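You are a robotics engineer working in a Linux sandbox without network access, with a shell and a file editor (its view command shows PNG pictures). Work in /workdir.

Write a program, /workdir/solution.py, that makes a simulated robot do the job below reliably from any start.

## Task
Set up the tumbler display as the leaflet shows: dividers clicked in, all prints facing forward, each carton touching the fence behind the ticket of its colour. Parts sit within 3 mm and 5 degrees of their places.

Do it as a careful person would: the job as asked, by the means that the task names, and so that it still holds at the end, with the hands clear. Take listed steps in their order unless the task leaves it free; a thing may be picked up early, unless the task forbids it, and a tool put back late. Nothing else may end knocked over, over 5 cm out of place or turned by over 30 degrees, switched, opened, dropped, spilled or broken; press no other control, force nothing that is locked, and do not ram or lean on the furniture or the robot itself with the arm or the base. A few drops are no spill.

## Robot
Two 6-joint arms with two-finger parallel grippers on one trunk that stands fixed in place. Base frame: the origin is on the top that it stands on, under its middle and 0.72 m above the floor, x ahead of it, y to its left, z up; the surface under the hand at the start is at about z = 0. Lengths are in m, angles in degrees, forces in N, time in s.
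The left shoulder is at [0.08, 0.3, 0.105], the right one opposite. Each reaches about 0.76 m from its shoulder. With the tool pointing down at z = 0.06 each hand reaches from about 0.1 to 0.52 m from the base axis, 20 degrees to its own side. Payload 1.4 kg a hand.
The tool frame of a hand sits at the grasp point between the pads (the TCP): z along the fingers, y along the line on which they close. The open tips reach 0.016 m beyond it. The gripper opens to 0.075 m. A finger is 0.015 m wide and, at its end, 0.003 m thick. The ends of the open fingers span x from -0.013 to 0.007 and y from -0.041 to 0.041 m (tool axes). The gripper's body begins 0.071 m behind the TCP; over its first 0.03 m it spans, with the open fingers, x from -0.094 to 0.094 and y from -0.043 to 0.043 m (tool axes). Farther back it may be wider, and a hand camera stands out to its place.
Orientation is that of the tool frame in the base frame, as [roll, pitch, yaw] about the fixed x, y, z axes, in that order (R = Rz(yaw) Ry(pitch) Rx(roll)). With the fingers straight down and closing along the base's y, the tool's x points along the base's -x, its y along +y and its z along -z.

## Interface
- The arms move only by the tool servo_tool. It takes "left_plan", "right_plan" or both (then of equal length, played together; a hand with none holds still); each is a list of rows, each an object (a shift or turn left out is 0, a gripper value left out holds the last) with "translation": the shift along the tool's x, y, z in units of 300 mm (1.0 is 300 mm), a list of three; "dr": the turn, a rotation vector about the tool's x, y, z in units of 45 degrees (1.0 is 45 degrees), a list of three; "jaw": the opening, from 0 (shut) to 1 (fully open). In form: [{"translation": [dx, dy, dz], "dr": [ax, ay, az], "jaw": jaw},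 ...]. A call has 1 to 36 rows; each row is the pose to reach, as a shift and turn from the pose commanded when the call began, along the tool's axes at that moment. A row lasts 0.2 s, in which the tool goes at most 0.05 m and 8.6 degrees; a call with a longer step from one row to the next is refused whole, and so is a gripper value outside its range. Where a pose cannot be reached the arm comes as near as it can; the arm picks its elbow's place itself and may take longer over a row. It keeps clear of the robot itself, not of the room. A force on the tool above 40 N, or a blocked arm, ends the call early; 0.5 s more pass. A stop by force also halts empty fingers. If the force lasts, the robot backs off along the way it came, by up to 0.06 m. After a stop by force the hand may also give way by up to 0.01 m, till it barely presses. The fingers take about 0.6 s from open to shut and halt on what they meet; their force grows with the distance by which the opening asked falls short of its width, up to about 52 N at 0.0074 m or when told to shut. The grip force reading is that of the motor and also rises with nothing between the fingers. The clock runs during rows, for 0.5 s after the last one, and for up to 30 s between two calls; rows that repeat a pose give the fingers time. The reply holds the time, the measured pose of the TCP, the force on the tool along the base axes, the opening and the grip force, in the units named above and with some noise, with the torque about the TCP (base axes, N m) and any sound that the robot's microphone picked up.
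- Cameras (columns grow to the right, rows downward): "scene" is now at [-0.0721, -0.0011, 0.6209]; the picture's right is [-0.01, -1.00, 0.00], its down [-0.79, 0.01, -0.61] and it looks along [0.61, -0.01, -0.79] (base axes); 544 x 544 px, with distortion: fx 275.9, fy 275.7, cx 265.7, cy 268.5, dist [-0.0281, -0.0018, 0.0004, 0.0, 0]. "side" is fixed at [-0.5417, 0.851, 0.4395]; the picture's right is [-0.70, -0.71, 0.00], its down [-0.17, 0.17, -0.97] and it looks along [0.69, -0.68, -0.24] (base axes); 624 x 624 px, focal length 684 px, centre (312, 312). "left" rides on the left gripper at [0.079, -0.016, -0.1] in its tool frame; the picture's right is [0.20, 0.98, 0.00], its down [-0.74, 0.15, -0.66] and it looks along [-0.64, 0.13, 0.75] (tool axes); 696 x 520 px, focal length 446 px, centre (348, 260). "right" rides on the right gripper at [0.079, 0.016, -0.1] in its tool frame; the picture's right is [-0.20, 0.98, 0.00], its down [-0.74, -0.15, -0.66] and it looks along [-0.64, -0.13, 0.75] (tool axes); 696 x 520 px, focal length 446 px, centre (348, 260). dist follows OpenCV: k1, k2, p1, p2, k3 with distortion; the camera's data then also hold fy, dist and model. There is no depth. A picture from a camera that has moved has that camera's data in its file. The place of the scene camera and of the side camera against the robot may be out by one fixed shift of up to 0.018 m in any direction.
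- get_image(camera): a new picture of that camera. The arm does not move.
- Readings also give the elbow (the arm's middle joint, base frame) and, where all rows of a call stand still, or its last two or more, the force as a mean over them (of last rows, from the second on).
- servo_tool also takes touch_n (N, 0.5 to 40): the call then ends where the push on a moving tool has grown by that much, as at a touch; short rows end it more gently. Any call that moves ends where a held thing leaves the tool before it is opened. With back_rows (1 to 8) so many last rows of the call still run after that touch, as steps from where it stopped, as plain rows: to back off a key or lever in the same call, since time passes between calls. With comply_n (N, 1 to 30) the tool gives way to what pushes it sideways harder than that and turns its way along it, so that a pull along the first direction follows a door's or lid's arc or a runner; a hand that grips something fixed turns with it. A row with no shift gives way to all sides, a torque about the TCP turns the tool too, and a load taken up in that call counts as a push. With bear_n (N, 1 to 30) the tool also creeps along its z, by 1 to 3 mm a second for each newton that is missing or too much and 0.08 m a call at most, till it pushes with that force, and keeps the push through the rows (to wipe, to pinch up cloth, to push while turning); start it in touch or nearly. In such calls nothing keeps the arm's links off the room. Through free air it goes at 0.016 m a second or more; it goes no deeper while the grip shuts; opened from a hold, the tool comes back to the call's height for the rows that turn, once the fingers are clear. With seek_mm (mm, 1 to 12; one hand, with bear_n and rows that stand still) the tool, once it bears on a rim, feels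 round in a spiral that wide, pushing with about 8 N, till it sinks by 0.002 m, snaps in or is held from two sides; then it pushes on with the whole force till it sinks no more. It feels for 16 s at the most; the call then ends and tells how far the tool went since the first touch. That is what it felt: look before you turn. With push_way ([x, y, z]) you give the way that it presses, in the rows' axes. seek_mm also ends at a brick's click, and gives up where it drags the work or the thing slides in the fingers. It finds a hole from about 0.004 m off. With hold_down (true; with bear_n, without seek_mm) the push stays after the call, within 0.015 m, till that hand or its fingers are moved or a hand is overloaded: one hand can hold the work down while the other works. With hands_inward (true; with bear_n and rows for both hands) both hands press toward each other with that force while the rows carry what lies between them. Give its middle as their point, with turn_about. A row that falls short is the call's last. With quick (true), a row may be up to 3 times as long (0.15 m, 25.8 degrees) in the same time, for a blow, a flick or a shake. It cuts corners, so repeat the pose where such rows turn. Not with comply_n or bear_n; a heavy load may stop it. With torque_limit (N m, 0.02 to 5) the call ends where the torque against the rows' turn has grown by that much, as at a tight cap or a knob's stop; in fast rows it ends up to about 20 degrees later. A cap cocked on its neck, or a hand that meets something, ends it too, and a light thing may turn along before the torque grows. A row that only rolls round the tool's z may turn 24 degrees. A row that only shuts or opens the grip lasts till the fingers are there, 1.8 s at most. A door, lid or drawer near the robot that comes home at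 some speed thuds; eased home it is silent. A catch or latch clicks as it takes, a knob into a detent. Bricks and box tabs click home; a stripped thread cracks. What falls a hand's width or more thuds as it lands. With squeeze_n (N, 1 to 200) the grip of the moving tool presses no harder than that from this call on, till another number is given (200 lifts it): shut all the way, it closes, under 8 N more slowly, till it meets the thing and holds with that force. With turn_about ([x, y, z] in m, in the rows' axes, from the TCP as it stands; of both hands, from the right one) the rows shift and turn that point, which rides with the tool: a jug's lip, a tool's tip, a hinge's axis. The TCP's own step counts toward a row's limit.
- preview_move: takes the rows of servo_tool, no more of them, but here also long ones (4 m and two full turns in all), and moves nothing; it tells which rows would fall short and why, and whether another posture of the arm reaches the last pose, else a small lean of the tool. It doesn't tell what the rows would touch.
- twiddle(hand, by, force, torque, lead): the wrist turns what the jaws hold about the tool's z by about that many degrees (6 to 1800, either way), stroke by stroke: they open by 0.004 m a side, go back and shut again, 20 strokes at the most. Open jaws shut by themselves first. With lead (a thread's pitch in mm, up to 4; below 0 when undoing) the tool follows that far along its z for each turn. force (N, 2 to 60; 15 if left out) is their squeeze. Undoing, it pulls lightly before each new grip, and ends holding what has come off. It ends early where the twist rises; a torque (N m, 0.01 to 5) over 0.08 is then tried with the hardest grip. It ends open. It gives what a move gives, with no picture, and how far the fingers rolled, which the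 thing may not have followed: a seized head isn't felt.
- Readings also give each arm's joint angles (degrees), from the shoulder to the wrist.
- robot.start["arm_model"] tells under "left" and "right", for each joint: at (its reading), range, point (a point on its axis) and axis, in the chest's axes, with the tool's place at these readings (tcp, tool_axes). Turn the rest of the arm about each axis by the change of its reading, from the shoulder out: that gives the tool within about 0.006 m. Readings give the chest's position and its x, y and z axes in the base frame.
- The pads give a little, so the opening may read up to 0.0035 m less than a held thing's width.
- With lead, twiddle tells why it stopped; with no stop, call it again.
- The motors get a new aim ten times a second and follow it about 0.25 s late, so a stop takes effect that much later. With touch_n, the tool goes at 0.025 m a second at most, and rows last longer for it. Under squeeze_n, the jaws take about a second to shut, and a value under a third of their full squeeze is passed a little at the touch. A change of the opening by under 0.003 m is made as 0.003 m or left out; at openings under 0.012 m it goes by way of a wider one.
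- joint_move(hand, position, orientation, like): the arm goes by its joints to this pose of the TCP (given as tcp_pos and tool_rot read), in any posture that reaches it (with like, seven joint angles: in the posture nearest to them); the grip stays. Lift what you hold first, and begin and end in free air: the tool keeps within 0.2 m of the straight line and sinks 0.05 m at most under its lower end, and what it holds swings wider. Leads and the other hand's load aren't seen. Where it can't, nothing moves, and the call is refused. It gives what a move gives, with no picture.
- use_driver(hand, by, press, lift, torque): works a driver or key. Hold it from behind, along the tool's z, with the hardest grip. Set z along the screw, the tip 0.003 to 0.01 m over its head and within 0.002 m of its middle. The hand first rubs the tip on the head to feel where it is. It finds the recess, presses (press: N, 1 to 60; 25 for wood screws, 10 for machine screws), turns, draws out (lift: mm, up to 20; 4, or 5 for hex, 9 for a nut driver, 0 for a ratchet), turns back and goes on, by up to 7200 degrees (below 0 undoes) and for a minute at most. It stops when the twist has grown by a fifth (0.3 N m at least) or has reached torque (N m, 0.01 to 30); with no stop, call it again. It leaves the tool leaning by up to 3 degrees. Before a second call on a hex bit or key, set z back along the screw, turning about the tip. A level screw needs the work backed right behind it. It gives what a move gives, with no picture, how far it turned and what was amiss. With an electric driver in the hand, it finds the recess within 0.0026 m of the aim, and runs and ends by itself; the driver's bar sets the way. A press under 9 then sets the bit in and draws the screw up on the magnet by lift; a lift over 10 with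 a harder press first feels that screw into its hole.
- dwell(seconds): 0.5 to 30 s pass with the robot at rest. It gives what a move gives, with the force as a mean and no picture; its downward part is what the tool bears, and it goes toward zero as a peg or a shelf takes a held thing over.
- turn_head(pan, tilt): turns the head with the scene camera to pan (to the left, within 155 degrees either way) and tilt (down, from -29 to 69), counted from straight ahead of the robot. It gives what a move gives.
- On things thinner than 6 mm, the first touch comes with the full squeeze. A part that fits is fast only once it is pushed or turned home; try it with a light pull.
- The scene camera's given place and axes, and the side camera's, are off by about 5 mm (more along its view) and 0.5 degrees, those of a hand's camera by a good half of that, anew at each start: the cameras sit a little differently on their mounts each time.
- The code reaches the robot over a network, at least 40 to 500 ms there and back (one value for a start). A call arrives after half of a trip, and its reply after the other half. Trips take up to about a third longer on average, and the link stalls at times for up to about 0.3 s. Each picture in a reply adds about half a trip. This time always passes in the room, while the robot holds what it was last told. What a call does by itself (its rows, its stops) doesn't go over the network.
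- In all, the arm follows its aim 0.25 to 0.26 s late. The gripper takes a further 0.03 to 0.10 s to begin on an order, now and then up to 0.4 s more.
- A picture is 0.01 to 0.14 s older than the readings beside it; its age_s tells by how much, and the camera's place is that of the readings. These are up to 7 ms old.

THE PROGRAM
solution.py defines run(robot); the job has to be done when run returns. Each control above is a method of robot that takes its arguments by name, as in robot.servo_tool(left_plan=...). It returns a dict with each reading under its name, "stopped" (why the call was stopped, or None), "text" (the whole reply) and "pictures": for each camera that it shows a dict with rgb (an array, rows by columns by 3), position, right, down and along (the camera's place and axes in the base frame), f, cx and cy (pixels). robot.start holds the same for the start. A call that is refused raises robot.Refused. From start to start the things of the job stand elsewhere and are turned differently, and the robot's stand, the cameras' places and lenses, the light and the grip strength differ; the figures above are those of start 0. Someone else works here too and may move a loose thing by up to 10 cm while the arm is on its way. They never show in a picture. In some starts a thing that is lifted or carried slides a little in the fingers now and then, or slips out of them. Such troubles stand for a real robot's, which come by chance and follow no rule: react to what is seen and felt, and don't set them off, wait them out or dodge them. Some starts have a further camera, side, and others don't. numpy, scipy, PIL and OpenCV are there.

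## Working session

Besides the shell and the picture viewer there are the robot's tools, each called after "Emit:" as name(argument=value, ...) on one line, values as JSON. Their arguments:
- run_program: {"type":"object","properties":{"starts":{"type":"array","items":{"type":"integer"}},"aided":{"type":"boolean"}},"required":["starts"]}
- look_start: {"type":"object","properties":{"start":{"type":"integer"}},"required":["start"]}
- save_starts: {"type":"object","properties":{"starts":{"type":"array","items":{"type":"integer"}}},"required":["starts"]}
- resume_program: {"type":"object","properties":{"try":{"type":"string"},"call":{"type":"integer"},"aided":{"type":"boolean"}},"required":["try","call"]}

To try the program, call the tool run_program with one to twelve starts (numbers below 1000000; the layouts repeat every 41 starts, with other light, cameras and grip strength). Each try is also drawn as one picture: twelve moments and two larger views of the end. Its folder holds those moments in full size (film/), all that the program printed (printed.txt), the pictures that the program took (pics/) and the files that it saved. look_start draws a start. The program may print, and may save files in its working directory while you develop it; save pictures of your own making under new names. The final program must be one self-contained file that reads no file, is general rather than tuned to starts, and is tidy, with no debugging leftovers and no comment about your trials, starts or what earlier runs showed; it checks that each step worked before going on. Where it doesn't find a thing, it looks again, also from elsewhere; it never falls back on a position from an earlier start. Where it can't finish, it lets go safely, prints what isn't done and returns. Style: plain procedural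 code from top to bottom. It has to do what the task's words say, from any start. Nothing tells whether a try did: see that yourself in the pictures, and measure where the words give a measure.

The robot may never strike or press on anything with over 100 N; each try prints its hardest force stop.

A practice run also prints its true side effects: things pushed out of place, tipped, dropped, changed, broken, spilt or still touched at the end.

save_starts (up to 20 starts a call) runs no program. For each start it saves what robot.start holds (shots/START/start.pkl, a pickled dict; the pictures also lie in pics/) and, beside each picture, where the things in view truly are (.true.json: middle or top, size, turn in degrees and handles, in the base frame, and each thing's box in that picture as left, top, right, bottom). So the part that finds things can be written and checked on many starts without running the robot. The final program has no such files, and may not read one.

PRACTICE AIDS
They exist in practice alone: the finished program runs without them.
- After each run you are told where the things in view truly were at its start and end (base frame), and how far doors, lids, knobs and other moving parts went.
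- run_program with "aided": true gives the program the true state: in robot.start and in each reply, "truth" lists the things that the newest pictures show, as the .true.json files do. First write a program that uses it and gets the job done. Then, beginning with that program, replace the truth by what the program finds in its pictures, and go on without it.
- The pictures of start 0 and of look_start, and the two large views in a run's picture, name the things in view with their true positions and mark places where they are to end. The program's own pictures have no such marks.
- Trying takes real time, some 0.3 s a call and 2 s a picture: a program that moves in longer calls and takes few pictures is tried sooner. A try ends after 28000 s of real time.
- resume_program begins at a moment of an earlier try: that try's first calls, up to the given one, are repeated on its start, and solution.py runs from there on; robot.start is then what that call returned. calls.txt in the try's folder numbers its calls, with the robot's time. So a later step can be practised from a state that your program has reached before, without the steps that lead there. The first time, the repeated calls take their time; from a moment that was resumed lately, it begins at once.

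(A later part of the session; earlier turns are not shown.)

```bash
cd /workdir; cat src/f_looking.py src/g_grasps.py src/h_parts.py
```

```text
# ---------------------------------------------------------------- looking at things


def look(eyes, *names):
    """Looks for these things with these cameras, the best view of each first; gives those that were found."""
    views, found = [take_view(eye) for eye in eyes], set()
    for name in names:
        for view in sorted(views, key=lambda view: blur(view, pose_of(view['camera']), name, boxes_of(THINGS))):
            if locate(view, name):
                found.add(name)
                if 'votes' in THINGS[name]:
                    read_print(view, name)
    return found


def blur(view, camera, name, boxes, balls=None):
    """About how many mm a thing's pose stays in doubt after a picture from a camera at this pose."""
    here, model = pose_of(name), THINGS[name]['shape']
    T = inv(camera) @ here
    some = {key: model[key][::1 + len(model['points']) // 300] for key in ('points', 'ways')}
    k, uv, normals = in_sight(view, some, T, [(to_box @ here, half) for to_box, half in boxes])
    points = carry(T, some['points'][k])
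    if balls is not None:
        centres, rays = carry(inv(camera), balls[0]), points / norm(points, axis=1)[:, None]
        along = np.clip(rays @ centres.T, 0, norm(points, axis=1)[:, None])
        free = (norm(along[..., None] * rays[:, None] - centres, axis=-1) > balls[1] + 0.005).all(1)
        points, normals = points[free], normals[free]
    a = np.c_[normals, -(normals * points[:, :2]).sum(1) / points[:, 2]] * view['K'][0, 0] / points[:, 2:] * MM
    J = np.c_[a, np.cross(points - T[:3, 3], a) / 0.06]
    return np.trace(inv(J.T @ J / (1 + len(J) / 150) + np.eye(6) / 100)) ** 0.5 + 0.2 * len(some['points']) / (len(J) + 5)


def watch(hand, *names, faces=False):
    """Takes a hand to where its camera has a good, safe view of these things, and with faces of the front or
    the back of the first. Tells whether there is such a place."""
    target = carry(pose_of(names[0]), THINGS[names[0]]['shape']['points']).mean(0)[None]
    q = RANDOM.uniform(LOW + 10 * DEG, HIGH - 10 * DEG, (100000, 6))
    q[:, 0] = np.arctan2(*(target[0] - BASE[hand])[1::-1]) + RANDOM.uniform(-1, 1, len(q))
    q[:, 3] = np.clip(RANDOM.uniform(90, 210, len(q)) * DEG - q[:, 1] - q[:, 2], LOW[3] + 0.15, HIGH[3] - 0.15)
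    cameras = fk(hand, q) @ camera_mount(hand)
    x, y, z = carry(inv(cameras), target)[:, 0].T
    facing = np.abs((cameras[:, :3, 3] - target) @ pose_of(names[0])[:3, 1]) >= 0.5 * z * faces
    q = q[facing & (np.abs(x) < 0.45 * z) & (np.abs(y + 0.2 * z) < 0.3 * z) & (z > 0.16) & (z < 0.55)][:4000]
    room = clearance(hand, q, hand_balls(hand, OPENING), obstacles() + boxes_of(riders_of(other(hand))))
    q = q[room > max(0.012, min(0.04, 0.7 * room.max(initial=0)))][:200]
    view = {'K': ARMS[hand]['K'], 'free': np.pad(np.full((480, 656), 9.0), 20)}
    mask_fingers(view, camera_mount(hand), OPENING)
    balls = arm_balls(other(hand), true_angles(other(hand)), hand_balls(other(hand), ARMS[other(hand)]['width']))
    boxes = [b for b in boxes_of(THINGS) if gap(target[None], 0, [b]) < 0.2]
    costs = [sum(blur(view, camera, name, boxes, balls) for name in names) for camera in fk(hand, q) @ camera_mount(hand)]
    costs += 0.15 * norm(q - true_angles(hand), axis=1)
    DEV.say('    watch', hand, names, len(q), g(np.sort(costs)[:3], 2))  #D
    if len(q):
        travel(hand, q[np.argmin(costs)], OPENING)
    return len(q) > 0

# ---------------------------------------------------------------- choosing grasps

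# The steps of the leaflet: each part with its place along the deck, in mm.
LANES = {'yellow': -66, 'pink': 0, 'blue': 66}
STEPS = ([('header', 0)] + [('divider', x) for x in (-99, -33, 33, 99)] + [('fence', 0)]
         + [(kind, x) for kind in ('carton', 'ticket') for x in LANES.values()])
# For each kind of thing, in m and degrees: the opening to come with and to let go with, how far the hand stands
# back, how far it lifts, the length of the foot, its depth in the deck, the tilt and lean to go in with and how
# deep, and by how many mm and degrees it may seem off its place in the end.
HANDLING = {
    'header': dict(opening=0.03, loose=0.016, back=0.06, lift=0.027, foot=0.21, depth=0.031, tilt=3.5, lean=5,
                   deep=0.006, within=(3, 3, 3, 5, 2, 3)),
    'divider': dict(opening=0.022, loose=0.014, back=0.045, lift=0.035, foot=0.08, depth=0.01, tilt=6, lean=7,
                    deep=0.006, within=(4, 4, 5, 7, 5, 5)),
    'fence': dict(opening=0.022, loose=0.012, back=0.04, lift=0.035, foot=0.21, depth=0.011, tilt=2.5, lean=6,
                  deep=0.006, within=(3, 3, 3, 4, 2, 3)),
    'ticket': dict(opening=0.02, loose=0.012, back=0.035, lift=0.035, foot=0.048, depth=0.011, tilt=7, lean=17,
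                   deep=0.004, within=(3, 3, 3, 7, 5, 5)),
    'carton': dict(opening=0.075, loose=0.07, back=0.06, lift=0.03, foot=0.056, depth=0.0, within=(3, 2, 3, 5, 5, 4)),
    'deck': dict(opening=0.036, loose=0.03, back=0.04, lift=0.0)}


def homes(kind, x):
    """The place of a part on the deck; a plain part may go in either way round."""
    y, rim = {'header': (72, 38), 'divider': (8, 18), 'fence': (-52, 18), 'ticket': (-75, 18), 'carton': (-22.5, 18)}[kind]
    turns = {'divider': [90, -90], 'fence': [0, 180]}.get(kind, [0])
    return place(x * MM, y * MM, np.array(turns) * DEG, rim * MM - HANDLING[kind]['depth'])


def parts_for(kind, x):
    """The parts that are still to be set and would do for a step."""
    return [name for name, thing in THINGS.items() if thing['kind'] == kind and not thing.get('done')
            and LANES.get(thing.get('colour'), x) == x]


def grasp_set(kind):
    """Poses of the tool on a thing, how much each is disliked, and the way back from it in the tool's axes.
    The deck is held by its ridge."""
    tilts = np.arange(-60, 61, 7.5)
    if kind == 'header':
        spots = [(x, 160, a) for x in np.linspace(-75, 75, 5) for a in tilts]
        spots += [(k * 80, z, k * a) for k in (-1, 1) for z in (70, 100, 130, 160) for a in np.arange(25, 101, 10)]
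    else:
        xs, z = {'divider': (np.arange(-24, 25, 12), 38), 'fence': (np.arange(-82.5, 83, 16.5), 34), 'carton': ([0], 107),
                 'ticket': ([-6, 0, 6], 37), 'deck': (np.arange(-90, 91, 30), 38)}[kind]
        spots = [(x, z - 6 * abs(np.sin(a * DEG)) * (kind != 'deck'), a) for x in xs for a in tilts]
    faces = np.arange(0, 360, 90 if kind == 'carton' else 180) * DEG
    poses = np.array([shift(y=RIDGE[1][1] * MM * (kind == 'deck')) @ turn(2, face) @ shift(x * MM, 0, z * MM)
                      @ turn(1, np.pi + a * DEG) for x, z, a in spots for face in faces])
    dislike = [abs(x) / SIZE[kind][0] + (a / 70) ** 2 * (0.2 if kind == 'header' else 1) for x, _, a in spots]
    body = hand_balls('right', 0)[FINGERS:] * (1, 0, 1, 1)
    free = gap(carry(poses, body[:, :3]), body[:, 3], [box(np.eye(4), SIZE[kind])]) > 0.003
    away = np.tile([0, 0, -HANDLING[kind]['back']], (len(poses), 1))
    aside = (kind == 'header') & (np.abs(poses[:, 0, 3]) > 0.078)
    away[aside] = poses[aside, 0, :3] * np.sign(poses[aside, :1, 3]) * 0.055
    return poses[free], np.repeat(dislike, len(faces))[free], shift(*away[free].T)


GRASPS = {kind: grasp_set(kind) for kind in HANDLING}


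def entering(kind, end, side, depth, inset=0.0, across=0.0, tilt=1.0, lean=1.0):
    """The pose of a plate against the middle of its slot's rim. It tilts to one end and leans to one side, so that one corner
    of its foot is the lowest: that one is at a depth under the rim, inset from the end and across to that side."""
    how = HANDLING[kind]
    corner = end * how['foot'] / 2
    return (shift(corner - end * inset, side * across, -depth) @ turn(0, -side * lean * how['lean'] * DEG)
            @ turn(1, end * tilt * how['tilt'] * DEG) @ shift(-corner))


# A ticket goes in leaning forward, for the hand has no room before the cartons. Then the opened
# fingers stand it up, so that it drops home: they are where they would hold it in this pose.
TICKET_GUIDE = shift(0, -0.0025, 0.04) @ turn(0, 22 * DEG) @ shift(z=-0.03)


def taking(kind, T):
    """The poses that the tool passes to take a thing at T, for each grasp."""
    G = T @ GRASPS[kind][0]
    return np.stack([G, G @ GRASPS[kind][2], shift(z=HANDLING[kind]['lift']) @ G])


def setting(kind, T, grasps=None):
    """The poses that the tool passes to set a part into its place T, for each grasp."""
    if kind == 'carton':
        seated, above = np.eye(4), shift(0, 0.004, 0.06)
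    else:
        seated = TICKET_GUIDE if kind == 'ticket' else np.eye(4)
        above = entering(kind, 1, -1, -0.03 - HANDLING[kind]['depth'], tilt=0, lean=kind == 'ticket')
    G, _, away = grasps or GRASPS[kind]
    return np.stack([T @ seated @ G, T @ seated @ G @ away, T @ above @ G])


def ease(hand, poses, opening, boxes):
    """How easily the arm takes all poses along the first axis: from 0 (just) to 1; below 0 it can't."""
    q = ik(hand, poses)
    score = np.minimum((slack(q - ARMS[hand]['bias']).min(0) - 1) / 20, 1)
    some = score > 0
    if boxes and some.any():
        balls = hand_balls(hand, opening)
        body = clearance(hand, q[:, some], balls[FINGERS:], boxes, False) / 0.015
        fingers = (gap(carry(poses[:, some], balls[:FINGERS, :3]), balls[:FINGERS, 3], boxes) + 0.002) / 0.005
        score[some] = np.minimum(score[some], np.minimum(body, fingers).min(0))
    return score


def grasp_scores(name, sources, places):
    """For each hand, each pair of a source and a place, and each grasp: how well it brings a part there."""
    kind = THINGS[name]['kind']
    boxes, how = obstacles(name), HANDLING[kind]
    both = np.array([np.minimum(ease(hand, taking(kind, sources[:, None]), how['opening'], boxes),
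                                ease(hand, setting(kind, places[:, None]), how['loose'], boxes)) for hand in HANDS])
    return np.where(both > 0, np.sqrt(np.abs(both)) - 0.5 * GRASPS[kind][1], -np.inf)


def best_grasp(name, places):
    """The score, hand, grasp and place with which a part gets most easily to one of these places (base frame)."""
    scores = grasp_scores(name, pose_of(name)[None], places)
    hand, k, grasp = np.unravel_index(scores.argmax(), scores.shape)
    return scores.max(), HANDS[hand], grasp, k


# ---------------------------------------------------------------- taking and setting the parts
# The thing 'place' is where the held part is to go: on the deck, or back in its rack.

CARTON_SQUEEZE = 9


def lose(name):
    THINGS[name]['lost'] = True
    raise Trouble(f'the {name} is not where it was')


def close_on(hand, name, chosen, thickness):
    """Comes up to a thing, looking as it goes, and grips it with the chosen grasp. Gives that grasp's pose."""
    kind, base = THINGS[name]['kind'], THINGS[name]['on']
    grasp, _, away = (part[chosen] for part in GRASPS[kind])
    travel(hand, ik(hand, pose_of(name) @ grasp @ away), HANDLING[kind]['opening'])
    doubt(name, IN_SLOT if base else ON_TABLE)
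    for ahead in (0.5, 0):
        if name not in look([hand], *[base] * bool(base), name):
            lose(name)
        ARMS[hand]['away'] = shift(*away[:3, 3] * (1 - ahead))
        if glide(hand, [pose_of(name) @ grasp @ shift(*away[:3, 3] * k) for k in (ahead + 0.4, ahead)]):
            raise Trouble(f'the hand met something on its way to the {name}')
    grip(hand, 0, CARTON_SQUEEZE if kind == 'carton' else 200)
    DEV.say('  gripped', ARMS[hand]['width'], f(inv(pose_of(name) @ grasp) @ pose_of(hand)))  #D
    if not max(EMPTY, thickness - 0.0045) < ARMS[hand]['width'] < thickness + 0.004:
        grip(hand, HANDLING[kind]['opening'])
        lose(name)
    return grasp


def let_go(hand, opening):
    """Opens the fingers and draws the hand back the way it came."""
    grip(hand, opening)
    away, ARMS[hand]['away'] = ARMS[hand]['away'], None
    glide(hand, [pose_of(hand) @ away])


def take(hand, name, chosen):
    """Takes a part with this grasp and lifts it out."""
    kind = THINGS[name]['kind']
    grasp = close_on(hand, name, chosen, SIZE[kind][1] * MM)
    start = pose_of(name)
    lift = HANDLING[kind]['lift'] + (kind in ('header', 'carton') and THINGS[name]['on'] == 'deck') * 0.02
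    x, _, z, _, pitch, _ = twist(inv(grasp) @ inv(start) @ pose_of(hand))
    held = grasp @ shift(x, 0, z) @ turn(1, pitch)
    set_thing(name, hand, inv(held), [0] * 6)
    if glide(hand, [start @ shift(z=lift) @ held]):
        raise Trouble(f'the {name} did not come out')
    slid(name, (2.5, 0.3, 2.5, 0.5, 2, 0.5))
    look([hand], name)


def tool_for(name, T):
    """The tool's pose with a held part at the pose T against its place."""
    return pose_of('place') @ T @ inv(THINGS[name]['at'])


def put(hand, name, stages, end=0, step=0.003):
    """Takes a held part through stages against its place: a pose each, and the force (N)
    with which the middle or an end of its foot is to push there."""
    foot = pose_of('place') @ shift(end * HANDLING[THINGS[name]['kind']]['foot'] / 2)
    return glide(hand, [tool_for(name, T) for T, _ in stages], step, [push(force, foot) for _, force in stages], angle=1.2)


def offset(name, end=0):
    """Where the middle or an end of a part's foot is against its place, and how it is turned."""
    corner = shift(end * HANDLING[THINGS[name]['kind']]['foot'] / 2)
    return twist(inv(pose_of('place') @ corner) @ pose_of(name) @ corner)


def measure(eyes, name, end=0):
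    """Looks at a part and at what it is to go into, and gives its offset."""
    base = THINGS['place']['on']
    if THINGS[name]['on'] in HANDS:
        slid(name, IN_HAND)
    found = look(eyes, base, name)
    for thing in (base, name):
        if thing not in found and thing not in look({*eyes, 'scene'}, thing):
            lose(thing)
    DEV.say('  offset', f(offset(name, end)), 'sd', f(np.sqrt(np.diag(doubt_between(name, base, pose_of(name))))), [ARMS[h]['force'] for h in HANDS if riders_of(h)])  #D
    DEV.check(name)  #D
    return offset(name, end)


def hover(hand, name, T):
    """Brings a held part to a pose against its place and the other hand to where it sees that.
    Gives the cameras to look with."""
    travel(hand, ik(hand, tool_for(name, T)))
    watching = watch(other(hand), name, THINGS['place']['on'])
    return [other(hand)] * watching + [hand] + ['scene'] * (name == 'header' or not watching)


def release(hand, name, eyes):
    """Lets a part go in its place and checks that it sits there."""
    kind = THINGS[name]['kind']
    let_go(hand, HANDLING[kind]['loose'])
    doubt(name, ON_TABLE if kind == 'carton' else IN_SLOT)
    miss = measure(eyes, name) / np.repeat([MM, DEG], 3)
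    park(other(hand))
    if kind == 'fence' and miss[3] * THINGS['place']['at'][1, 1] < 0:
        miss[3] = 0
    if (np.abs(miss) > HANDLING[kind]['within']).any():
        raise Trouble(f'the {name} does not sit right')


def find_slot(hand, name):
    """Lowers one corner of a held plate into its slot, where it feels for the side and then for the end.
    Gives the cameras that watch, that end, and the plate's poses for a depth as by entering()."""
    kind, goal, rim = THINGS[name]['kind'], THINGS['place']['at'], THINGS['place']['depth']
    ways = [(end, side) for end in (-1, 1) for side in (-1, 1) if kind != 'ticket' or side < 0]
    q = ik(hand, np.array([[tool_for(name, shift(z=rim) @ entering(kind, *way, depth)) for way in ways] for depth in (-0.02, 0.005)]))
    room = np.minimum(clearance(hand, q, hand_balls(hand, 0.004), obstacles()) / MM, slack(q)).min(0)
    liking = np.sign(inv(THINGS[name]['at'])[0, 3]) + 2 * goal[1, 0]
    end, side = ways[(np.minimum(room, 12) + [liking * end for end, _ in ways]).argmax()]
    DEV.say('  ways', g(room), end, side)  #D

    def stage(depth, *rest, **more):
        return shift(z=rim) @ entering(kind, end, side, depth, *rest, **more)

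    eyes = hover(hand, name, stage(-0.03, 0.005, -0.003))
    measure(eyes, name, end)
    deep = HANDLING[kind]['deep']
    for back, inset, force in ((0.002, 0.005, 2.5), (0.0035, 0.003, 3.5), (0.002, 0.007, 5), (0.005, 0.004, 4)):
        inset -= 0.002 * (end * goal[1, 0] < -0.5)
        glide(hand, [tool_for(name, stage(-0.006, inset, -back))], 0.005)
        measure(eyes, name, end)
        put(hand, name, [(stage(-0.005, inset, -back), (0, 0, 0)), (stage(0.001, inset, -back), (0, 0, -0.6 * force)),
                         (stage(0.001, inset, 0.002), (0, side * force, -0.6 * force)),
                         (stage(deep, inset, 0), (0, 0, -0.6 * force)), (stage(deep, -0.001), (end * 2, 0, -1.5))], end)
        if measure(eyes, name, end)[2] < rim - deep / 2:
            return eyes, end, stage
    raise Trouble(f'the {name} does not find its slot')


def insert(hand, name):
    """Sets a held plate into its slot and presses it home; a divider must click. The fence is left with its foot
    against the front of the slot, so that the cartons will stand it upright."""
    kind, base = THINGS[name]['kind'], THINGS['place']['on']
    ARMS[hand]['heard'] = ''
    eyes, end, stage = find_slot(hand, name)
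    put(hand, name, [(T, (end * 2, 0, -1.5)) for T in (stage(0.006, -0.001), stage(0.006, -0.001, lean=0),
                                                       stage(0.008, -0.001, tilt=0, lean=0))] + [(np.eye(4), (0, 0, -2))], end)
    measure(eyes, name)
    clicks, before = kind == 'divider' and base == 'deck', 2
    for force in (12, 18, 24, 30, 35) if clicks else (5, 10, 15):
        put(hand, name, [(np.eye(4), (0, 0, -before)), (np.eye(4), (0, 0, -force))])
        DEV.say('  press', force, f(offset(name)), ARMS[hand]['force'], [x for x in ARMS[hand]['heard'].splitlines() if 'heard' in x])  #D
        before, home = force, 'snap' in ARMS[hand]['heard'] if clicks else measure(eyes, name)[2] < 0.002
        if home:
            break
    rest = turn(0, -3.5 * DEG * THINGS['place']['at'][1, 1] * (kind == 'fence'))
    put(hand, name, [(np.eye(4), (0, 0, -before)), (rest, (0, 0, -1)), (rest, (0, 0, 0))], step=0.006)
    if not home:
        raise Trouble(f'the {name} does not go home')
    set_thing(name, base, THINGS['place']['at'], (1, 0.5, 2, 2.5, 1, 0.3))
    release(hand, name, eyes)


def insert_ticket(hand, name):
    """Puts a ticket's foot into its slot, then nudges it with the opened fingers until it has dropped home
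    and stands upright in the slot's play."""
    base, goal = THINGS['place']['on'], THINGS['place']['at']
    eyes, end, stage = find_slot(hand, name)
    put(hand, name, [(stage(0.004, -0.001), (end * 2, 0, -1.5)), (stage(0.004, -0.0005, tilt=0), (end, 0, -1.5))], end)
    measure(eyes, name)
    guide, y = TICKET_GUIDE @ inv(THINGS[name]['at']), 0.0
    glide(hand, [pose_of(hand)])
    move_to(name, base, [0] * 6)
    grip(hand, 0.008)
    for _ in range(3):
        glide(hand, [pose_of('place') @ shift(y=y + swing) @ guide for swing in (0.002, -0.002, 0.001, 0)], 0.002, opening=0.011)
        for _ in range(5):
            set_thing(name, base, goal, (0.7, 0.5, 3, 5, 1.5, 0.3))
            miss = measure(eyes, name)
            if abs(miss[3]) < 3 * DEG or abs(y) > 0.008:
                break
            y += 0.002 * np.sign(miss[3])
            glide(hand, [pose_of('place') @ shift(y=y) @ guide], 0.002)
        grip(hand, 0.016)
        glide(hand, [shift(z=0.028) @ pose_of('place') @ shift(y=y) @ guide], 0.004)
        set_thing(name, base, goal, (0.7, 0.5, 3, 5, 1.5, 0.3))
        miss = measure(eyes, name)
        if miss[2] < 0.0025 and abs(miss[3]) < 3.5 * DEG:
            break
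        glide(hand, [pose_of('place') @ shift(y=y) @ guide], 0.004)
    ARMS[hand]['away'] = shift(z=-0.015)
    release(hand, name, eyes)
```

```bash
cd /workdir; cat src/i_cartons.py src/j_deck.py src/m_steps.py src/z_run.py
```

```text
# ---------------------------------------------------------------- the cartons


def free_places(name):
    """Poses for a carton on the bare table, clear of all else."""
    places = place(RANDOM.uniform(0.15, 0.48, 3000), RANDOM.uniform(-0.6, 0.6, 3000), RANDOM.uniform(-np.pi, np.pi, 3000))
    places = places[gap(carry(places, spots([0], [0], (10, 120))), 0.04, obstacles(name)[1:]) > 0.035]
    view, round_it = take_view('scene'), carry(places, spots((-55, 0, 55), (-55, 0, 55), [1]))
    seen = visible(view, round_it.reshape(-1, 3)).reshape(-1, 9)
    bare = pixel(painted(view, ['table', 'wood']), project(view, carry(inv(pose_of(view['camera'])), round_it)))
    return places[(seen & ~bare).sum(1) < 2][:250]


def free_spot(name, goal):
    """A pose on the table to which a hand can bring a carton: one from which a hand can take it on to its goal,
    or without a goal, one that is out of the deck's way. Also gives the score of the worse of those grasps."""
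    places = free_places(name)
    first = grasp_scores(name, pose_of(name)[None], places).max((0, 2))
    second = first if goal is None else np.maximum(grasp_scores(name, places, goal[None]).max((0, 2)), -3)
    far = norm(places[:, :2, 3] - pose_of('deck')[:2, 3], axis=1)
    k = (first + second + (8 * np.minimum(far, 0.45) if goal is None else -far)).argmax()
    return places[k], min(first[k], second[k])


def set_down(hand, name, spot):
    """Stands a held carton on a spot of the table."""
    travel(hand, ik(hand, spot @ shift(z=0.035) @ inv(THINGS[name]['at'])))
    slid(name, IN_HAND)
    look([hand, 'scene'], name)
    glide(hand, [spot @ shift(z=z) @ inv(THINGS[name]['at']) for z in (0.03, 0.004, -0.004)], 0.004)
    DEV.say('  set', f(inv(spot) @ pose_of(name)), ARMS[hand]['force'])  #D
    glide(hand, [pose_of(hand)])
    here = pose_of(name)
    set_thing(name, None, place(*here[:2, 3], yaw_of(here)), (4, 4, 0.1, 0, 0, 3))
    let_go(hand, HANDLING['carton']['loose'])
    if not look([hand, 'scene'], name):
        lose(name)


def move_carton(name, spot):
    _, hand, grasp, _ = best_grasp(name, spot[None])
    DEV.say('TURN', name, hand, f(spot))  #D
    park(other(hand))
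    take(hand, name, grasp)
    set_down(hand, name, spot)


def shelve(hand, name):
    """Lowers a held carton into its lane and slides it up to the fence."""
    eyes = hover(hand, name, shift(0, 0.008, 0.075))
    measure(eyes, name)
    if THINGS[name]['votes'].argmax():
        raise Trouble(f'the {name} faces the wrong way')
    for height in (0.052, 0.005):
        glide(hand, [tool_for(name, shift(0, 0.008, z)) for z in (height + 0.005, height)], 0.005)
        measure(eyes, name)
    for force in (1.5, 2.5, 3.5):
        put(hand, name, [(shift(0, 0.006, 0.004), (0, 0, 0)), (shift(0, 0.003, 0.001), (0, 0, 0)),
                         (shift(0, -0.001, 0.001), (0, -force, 0)), (shift(0, -0.001, 0), (0, -force, -1)),
                         (np.eye(4), (0, 0, -1))], step=0.0015)
        if (np.abs(measure(eyes, name)[:3]) < (0.002, 0.0012, 0.003)).all():
            break
    set_thing(name, 'deck', THINGS['place']['at'], (2, 2, 0.5, 0.5, 0.5, 2))
    release(hand, name, eyes)


# ---------------------------------------------------------------- turning the deck to where the arms can work on it


def deck_ease(decks, steps, boxes=None):
    """For each of the steps to come and each pose of the deck: how easy the hardest step up to that one would be.
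    With boxes (and one pose) the arms' room is checked too."""
    built = [box(np.eye(4), *part) for part in SHAPES['deck']['blocks']]
    built += [box(homes(kind, x)[0], SIZE[kind]) for kind, x in STEPS if (kind, x) not in steps]
    least = np.ones((len(steps) + 1, len(decks)))
    for k, (kind, x) in enumerate(steps):
        how, alive = HANDLING[kind], np.flatnonzero(least[k] > 0)
        best = np.zeros(len(alive))
        display = [(to_box @ inv(decks[0]), half) for to_box, half in built if boxes]
        gone = [name for step in steps[:k] if step[0] != kind for name in parts_for(*step)]
        takes = np.sort([[ease(hand, taking(kind, pose_of(name)), how['opening'], obstacles(name, *gone, *on_deck()) + display)
                          for hand in HANDS] for name in parts_for(kind, x)], 0)[-1 - sum(s[0] == kind == 'divider' for s in steps[:k])]
        if kind == 'carton':
            takes[:] = takes.max()
        for hand, take in zip(HANDS, takes) if len(alive) else ():
            body = hand_balls(hand, how['loose'])[FINGERS:]
            for home in homes(kind, x):
                tools = setting(kind, home)
                limit = np.minimum(take, gap(carry(tools, body[:, :3]), body[:, 3], built).min(0) / 0.015)
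                limit = np.minimum(limit, 1.2 - 0.7 * GRASPS[kind][1])
                for some in np.array_split(np.flatnonzero(limit > 0), 8):
                    poses = decks[alive, None] @ tools[:, None, some]
                    best = np.maximum(best, np.minimum(ease(hand, poses, how['loose'], boxes and boxes + display), limit[some]).max(1, initial=0))
        least[k + 1] = 0
        least[k + 1, alive] = np.minimum(least[k, alive], best)
        built.append(box(homes(kind, x)[0], SIZE[kind]))
    return least[1:]


def worth_of(eases):
    """How good a pose of the deck is: from 0 to 1, by how many steps in a row are easy there."""
    eases = np.sqrt(np.minimum(2 * eases, 1))
    return (eases[0] + eases.mean(0) + eases[-1]) / 3


def on_deck():
    return ['deck'] + riders_of('deck')


def deck_way(steps, now):
    """Poses that lead the deck, past all that stands round it, to a place that is worth clearly more for these
    steps than now; and that place's worth."""
    here, boxes = pose_of('deck'), obstacles(*on_deck())
    x, y, yaw = np.mgrid[-10:11, -10:11, -18:19]
    decks = place(here[0, 3] + x * 0.02, here[1, 3] + y * 0.02, yaw_of(here) + yaw * 10 * DEG)
    rim = shape(ring(0, 0, *SIZE['deck'][:2], 10), [], 15)['points']
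    room = gap(carry(decks, rim), 0, boxes[1:] + [box(shift(*BASE[hand][:2]), (100, 210, 100)) for hand in HANDS])
    free = (room > min(0.008, room[10, 10, 18] - 0.003)) & (np.abs(decks[..., 0, 3] - 0.31) < max(0.13, abs(here[0, 3] - 0.31) + 0.01))
    toll = np.where(free, 100 * np.maximum(0, 0.03 - room), np.inf)
    strides = norm(np.mgrid[-1:2, -1:2, -1:2], axis=0)
    cost = np.where(x * x + y * y + yaw * yaw, np.inf, 0)
    for _ in range(40):
        cost = np.minimum(cost, grey_erosion(cost, structure=-strides, mode='constant', cval=np.inf) + toll)
    cells = np.argwhere(np.isfinite(cost) & (room > 0.015) & ((x + y + yaw) % 3 == 0))
    worth = worth_of(deck_ease(decks[tuple(cells.T)], steps))
    bonus = 3 * np.minimum(room - 0.04, 0)[tuple(cells.T)] - 0.004 * cost[tuple(cells.T)]
    best, cost = (now + 0.03 if now > 0.1 else -1, [], now), np.pad(cost, 1, constant_values=np.inf)
    for _ in range(30 if len(cells) else 0):
        k = np.where(worth > 0, worth + bonus, -np.inf).argmax()
        if worth[k] <= 0 or worth[k] + bonus[k] < best[0] + 0.03:
            break
        exact, way, cell = worth_of(deck_ease(decks[tuple(cells[k])][None], steps, boxes))[0], [], cells[k]
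        while cost[tuple(cell + 1)] > 0:
            way.insert(0, decks[tuple(cell)])
            around = cost[tuple(slice(i, i + 3) for i in cell)] + np.where(strides, strides, np.inf)
            cell = cell + np.unravel_index(around.argmin(), around.shape) - 1
        if exact > now + 0.03 and exact + bonus[k] > best[0]:
            grips = grips_for(way)
            exact *= grips < 5
            if exact and exact + bonus[k] - 0.02 * grips > best[0]:
                best = exact + bonus[k] - 0.02 * grips, way, exact
                DEV.say('   candidate', f(way[-1]), g([worth[k], exact, bonus[k], grips], 2))  #D
        near = np.abs(cells - cells[k]).max(1) <= 2
        worth[near] = np.minimum(worth[near], exact + 0.1)
        worth[k] = 0
    return best[1:]


def deck_grasp(way):
    """The hand, the handle (the deck's ridge, or the header once that is in it) and the grasp that bring the deck
    farthest along these poses, and over how many of them."""
    handle = 'header' if THINGS['header']['on'] == 'deck' else 'deck'
    here, grasps, best = pose_of('deck'), inv(pose_of('deck')) @ pose_of(handle) @ GRASPS[handle][0], (0, None, None, 0)
    lead = np.clip(wrap(yaw_of(way[-1]) - yaw_of(here)), -25 * DEG, 25 * DEG)
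    tools = np.array(way)[:, None] @ grasps
    ahead = shift(*tools[..., :3, 3].T).swapaxes(0, 1)
    ahead = ahead @ turn(2, lead) @ inv(ahead) @ tools
    for hand in HANDS:
        start = ease(hand, taking(handle, pose_of(handle))[:2], HANDLING[handle]['opening'], obstacles(handle))
        along = np.minimum.accumulate(np.minimum(start, ease(hand, np.stack([tools, ahead]), 0.02, obstacles(*on_deck()))))
        score = np.sqrt(np.clip(along, 0, 0.5)).sum(0) * (1 - 0.3 * GRASPS[handle][1] - 2 * grasps[:, 2, 3])
        if score.max() > best[0]:
            best = (score.max(), hand, score.argmax(), (along[:, score.argmax()] > 0).sum())
    return best[1], handle, best[2], best[3]


def grips_for(way):
    """How many grips it takes to bring the deck along these poses; 5 stands for too many."""
    here, grips = THINGS['deck']['at'], 0
    while way and grips < 5:
        count = deck_grasp(way)[3]
        THINGS['deck']['at'], way, grips = way[count - 1], way[count:], grips + 1 if count else 5
    THINGS['deck']['at'] = here
    return grips


def drag_deck(way):
    """Slides the deck along these poses, as far as one grip allows. The grip gives, so the hand has to lead.
    Gives the poses that are left."""
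    hand, handle, chosen, count = deck_grasp(way)
    if not count:
        return []
    DEV.say('DRAG', hand, handle, f(GRASPS[handle][0][chosen]), count, 'of', len(way), f(pose_of('deck')), f(way[-1]))  #D
    park(other(hand))
    close_on(hand, handle, chosen, (RIDGE[0] if handle == 'deck' else SIZE[handle])[1] * MM)
    aim, grasp = pose_of(hand), inv(pose_of('deck')) @ pose_of(hand)
    for _ in range(count + 6):
        misses = np.array([twist(inv(pose_of('deck')) @ T) for T in way[:count]]) * (1, 1, 0, 0, 0, 1)
        sizes = np.hypot(norm(misses[:, :2], axis=1) / 0.02, misses[:, 5] / (10 * DEG))
        if sizes[-1] < 0.4:
            break
        k = min(sizes.argmin() + (2 if sizes.min() < 1 else 1), count - 1)
        miss = misses[k] * min(0.9, 2 / sizes[k])
        goal = pose_of('deck') @ nudge(miss) @ inv(pose_of('deck')) @ aim
        lag = twist(inv(pose_of('deck') @ nudge(miss) @ grasp) @ goal)
        if slack(ik(hand, goal)) < 0 or norm(lag[:3]) > 0.07 or norm(lag[3:]) > 48 * DEG:
            break
        before = pose_of(hand)
        stop = glide(hand, [aim, goal], 0.008, np.zeros((2, 6)))
        aim, moved = goal, twist(inv(pose_of('deck')) @ pose_of(hand) @ inv(before) @ pose_of('deck'))
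        displace('deck', moved * (0.8, 0.8, 0, 0, 0, 0.7), (10, 10, 0, 0, 0, 6))
        found = look(['scene', hand], 'deck')
        DEV.say('  drag', k, f(inv(way[k]) @ pose_of('deck')), 'lag', f(lag), 'grip', f(inv(pose_of('deck') @ grasp) @ pose_of(hand)), ARMS[hand]['width'], ARMS[hand]['force'])  #D
        if stop or not found or ARMS[hand]['width'] < 0.0015:
            break
    glide(hand, [aim, pose_of('deck') @ grasp], 0.008, np.zeros((2, 6)))
    let_go(hand, HANDLING[handle]['loose'])
    doubt('deck', (5, 5, 0, 0, 0, 3))
    look(['scene', hand], 'deck')
    return way[sizes.argmin() + (sizes.min() < 0.8):]


def arrange(steps):
    """Brings the deck to where the next steps are easy; cartons that hem it in are set aside first."""
    aside = []
    for attempt in range(7):
        eases = deck_ease(pose_of('deck')[None], steps, obstacles(*on_deck()))
        now = worth_of(eases)[0]
        DEV.say('  deck ease', g(eases, 2), now)  #D
        if now > 0.8 or (eases[0, 0] > 0.25 and (steps != STEPS or attempt > 1)):
            return
        way, worth = deck_way(steps, now)
        cartons = [name for name, thing in THINGS.items() if thing['kind'] == 'carton' and thing['on'] is None
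                   and name not in aside and norm(pose_of(name)[:2, 3] - pose_of('deck')[:2, 3]) < 0.3]
        if worth < 0.45 and cartons:
            aside.append(min(cartons, key=lambda name: norm(pose_of(name)[:2, 3] - pose_of('deck')[:2, 3])))
            spot, score = free_spot(aside[-1], None)
            if score > -1:
                move_carton(aside[-1], spot)
        elif not way:
            return
        else:
            for _ in range(5):
                way = way and drag_deck(way)

# ---------------------------------------------------------------- the steps


def held():
    """The hands that hold a part, each with that part."""
    return [(hand, name) for hand in HANDS for name in riders_of(hand)]


def ease_of_held(hand, name, places):
    """How easily a held part gets to each of these places with the grip that the hand has on it."""
    kind, grasp = THINGS[name]['kind'], (inv(THINGS[name]['at'])[None], 0, ARMS[hand]['away'][None])
    return ease(hand, setting(kind, places[:, None], grasp), HANDLING[kind]['loose'], obstacles())[:, 0]


def set_in(hand, name, base, goal, depth):
    set_thing('place', base, goal, [0] * 6, depth=depth)
    park(other(hand))
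    {'carton': shelve, 'ticket': insert_ticket}.get(THINGS[name]['kind'], insert)(hand, name)


def put_back(hand, name):
    """Puts a held part back: a carton on the table, a plate in its rack."""
    DEV.say('PUT BACK', name)  #D
    for rack, slots in RACKS.items():
        if name in slots:
            return set_in(hand, name, rack, slots[name], SHAPES[rack]['blocks'][0][0][2] * MM - slots[name][2, 3])
    places = free_places(name)
    return set_down(hand, name, places[ease_of_held(hand, name, places).argmax()])


def fetch(kind, x):
    """Takes a part for a step. A carton that no grasp brings straight to its place is turned on the table first."""
    goals = homes(kind, x)
    for name in parts_for(kind, x) * 3 * (kind == 'carton'):
        if not face_front(name):
            inspect(name, nearer_first(pose_of(name)[:3, 3]), True)
    for turns in range(4):
        plans = {name: best_grasp(name, pose_of('deck') @ goals) for name in parts_for(kind, x)}
        name = max(plans, key=lambda name: plans[name][0] + 9 * (THINGS[name]['on'] == 'deck'))
        score, hand, chosen, _ = plans[name]
        if kind != 'carton' or score > 0.5 or turns == 3:
            break
        spot, better = free_spot(name, pose_of('deck') @ goals[0])
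        if better <= score + 0.2:
            break
        move_carton(name, spot)
    DEV.say('PLAN', name, x, score, hand, f(GRASPS[kind][0][chosen]))  #D
    if score < -1:
        raise Trouble(f'no hand can bring the {name} to its place')
    park(other(hand))
    take(hand, name, chosen)


def check_table():
    """Looks whether the loose things still stand where they were, and finds them again if they don't."""
    view = take_view('scene')
    for name in ['deck', 'leaflet stand'] + CARTONS:
        if name in THINGS and THINGS[name]['on'] is None and not locate(view, name):
            THINGS[name]['lost'] |= visible(view, carry(pose_of(name), marks_of(name)[0][1])).mean() > 0.5
    survey()


def do_step(steps):
    """Does the first of these steps of the leaflet."""
    kind, x = steps[0]
    goals = homes(kind, x)
    check_table()
    for hand, name in held():
        if kind == 'carton':
            face_front(name)
        if name not in parts_for(kind, x) or ease_of_held(hand, name, pose_of('deck') @ goals).max() <= 0:
            put_back(hand, name)
    if not held():
        arrange(steps)
        fetch(kind, x)
    hand, name = held()[0]
    set_in(hand, name, 'deck', goals[ease_of_held(hand, name, pose_of('deck') @ goals).argmax()], HANDLING[kind]['depth'])
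    THINGS[name]['done'] = True
    DEV.say('DONE', name, f(offset(name)))  #D


def get_clear(hand):
    """Takes a hand away from where it was working, with what it holds, and parks it."""
    arm = ARMS[hand]
    arm['aim'] = arm['q']
    with suppress(Trouble):
        for name in riders_of(hand):
            glide(hand, [shift(z=max(0.005, 0.06 - pose_of(name)[2, 3])) @ pose_of(hand)])
        if not riders_of(hand) and arm['away'] is not None:
            let_go(hand, min(OPENING, arm['width'] + 0.015))
    park(hand)


def recover():
    """Gets the hands clear after something went wrong, and finds again what is lost."""
    WORLD['unknown'] = []
    for hand in sorted(HANDS, key=lambda hand: ARMS[hand]['away'] is not None):
        get_clear(hand)
    check_table()
    for name in [name for name, thing in THINGS.items() if thing.get('lost') and name not in missing()]:
        doubt(name, (3, 1, 5, 5, 3, 1))
        for hands in (nearer_first(pose_of(name)[:3, 3]), nearer_first(pose_of(name)[:3, 3])[::-1]):
            if THINGS[name]['lost'] and inspect(name, hands):
                THINGS[name]['lost'] = False


def persist(action, *arguments):
    """Does something, and after trouble tries it again."""
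    for attempt in range(6):
        try:
            if attempt:
                recover()
            return action(*arguments)
        except (Trouble, WORLD['robot'].Refused) as trouble:
            print('Trouble:', trouble)
            last = trouble
    raise Trouble(last)

def run(robot):
    begin(robot)
    steps = list(STEPS)
    with suppress(Trouble):
        for hand in HANDS:
            drive(hand, way_up(hand), 0.025, 7)
            calibrate(hand)
        persist(get_to_know)
        while steps:
            persist(do_step, steps)
            steps.pop(0)
    for hand, name in held():
        with suppress(Trouble):
            persist(put_back, hand, name)
    for hand in HANDS:
        with suppress(Trouble):
            get_clear(hand)
    print('Not done: ' + ', '.join(f'the {kind} at {x} mm' for kind, x in steps) if steps else 'The display is set up.')
```

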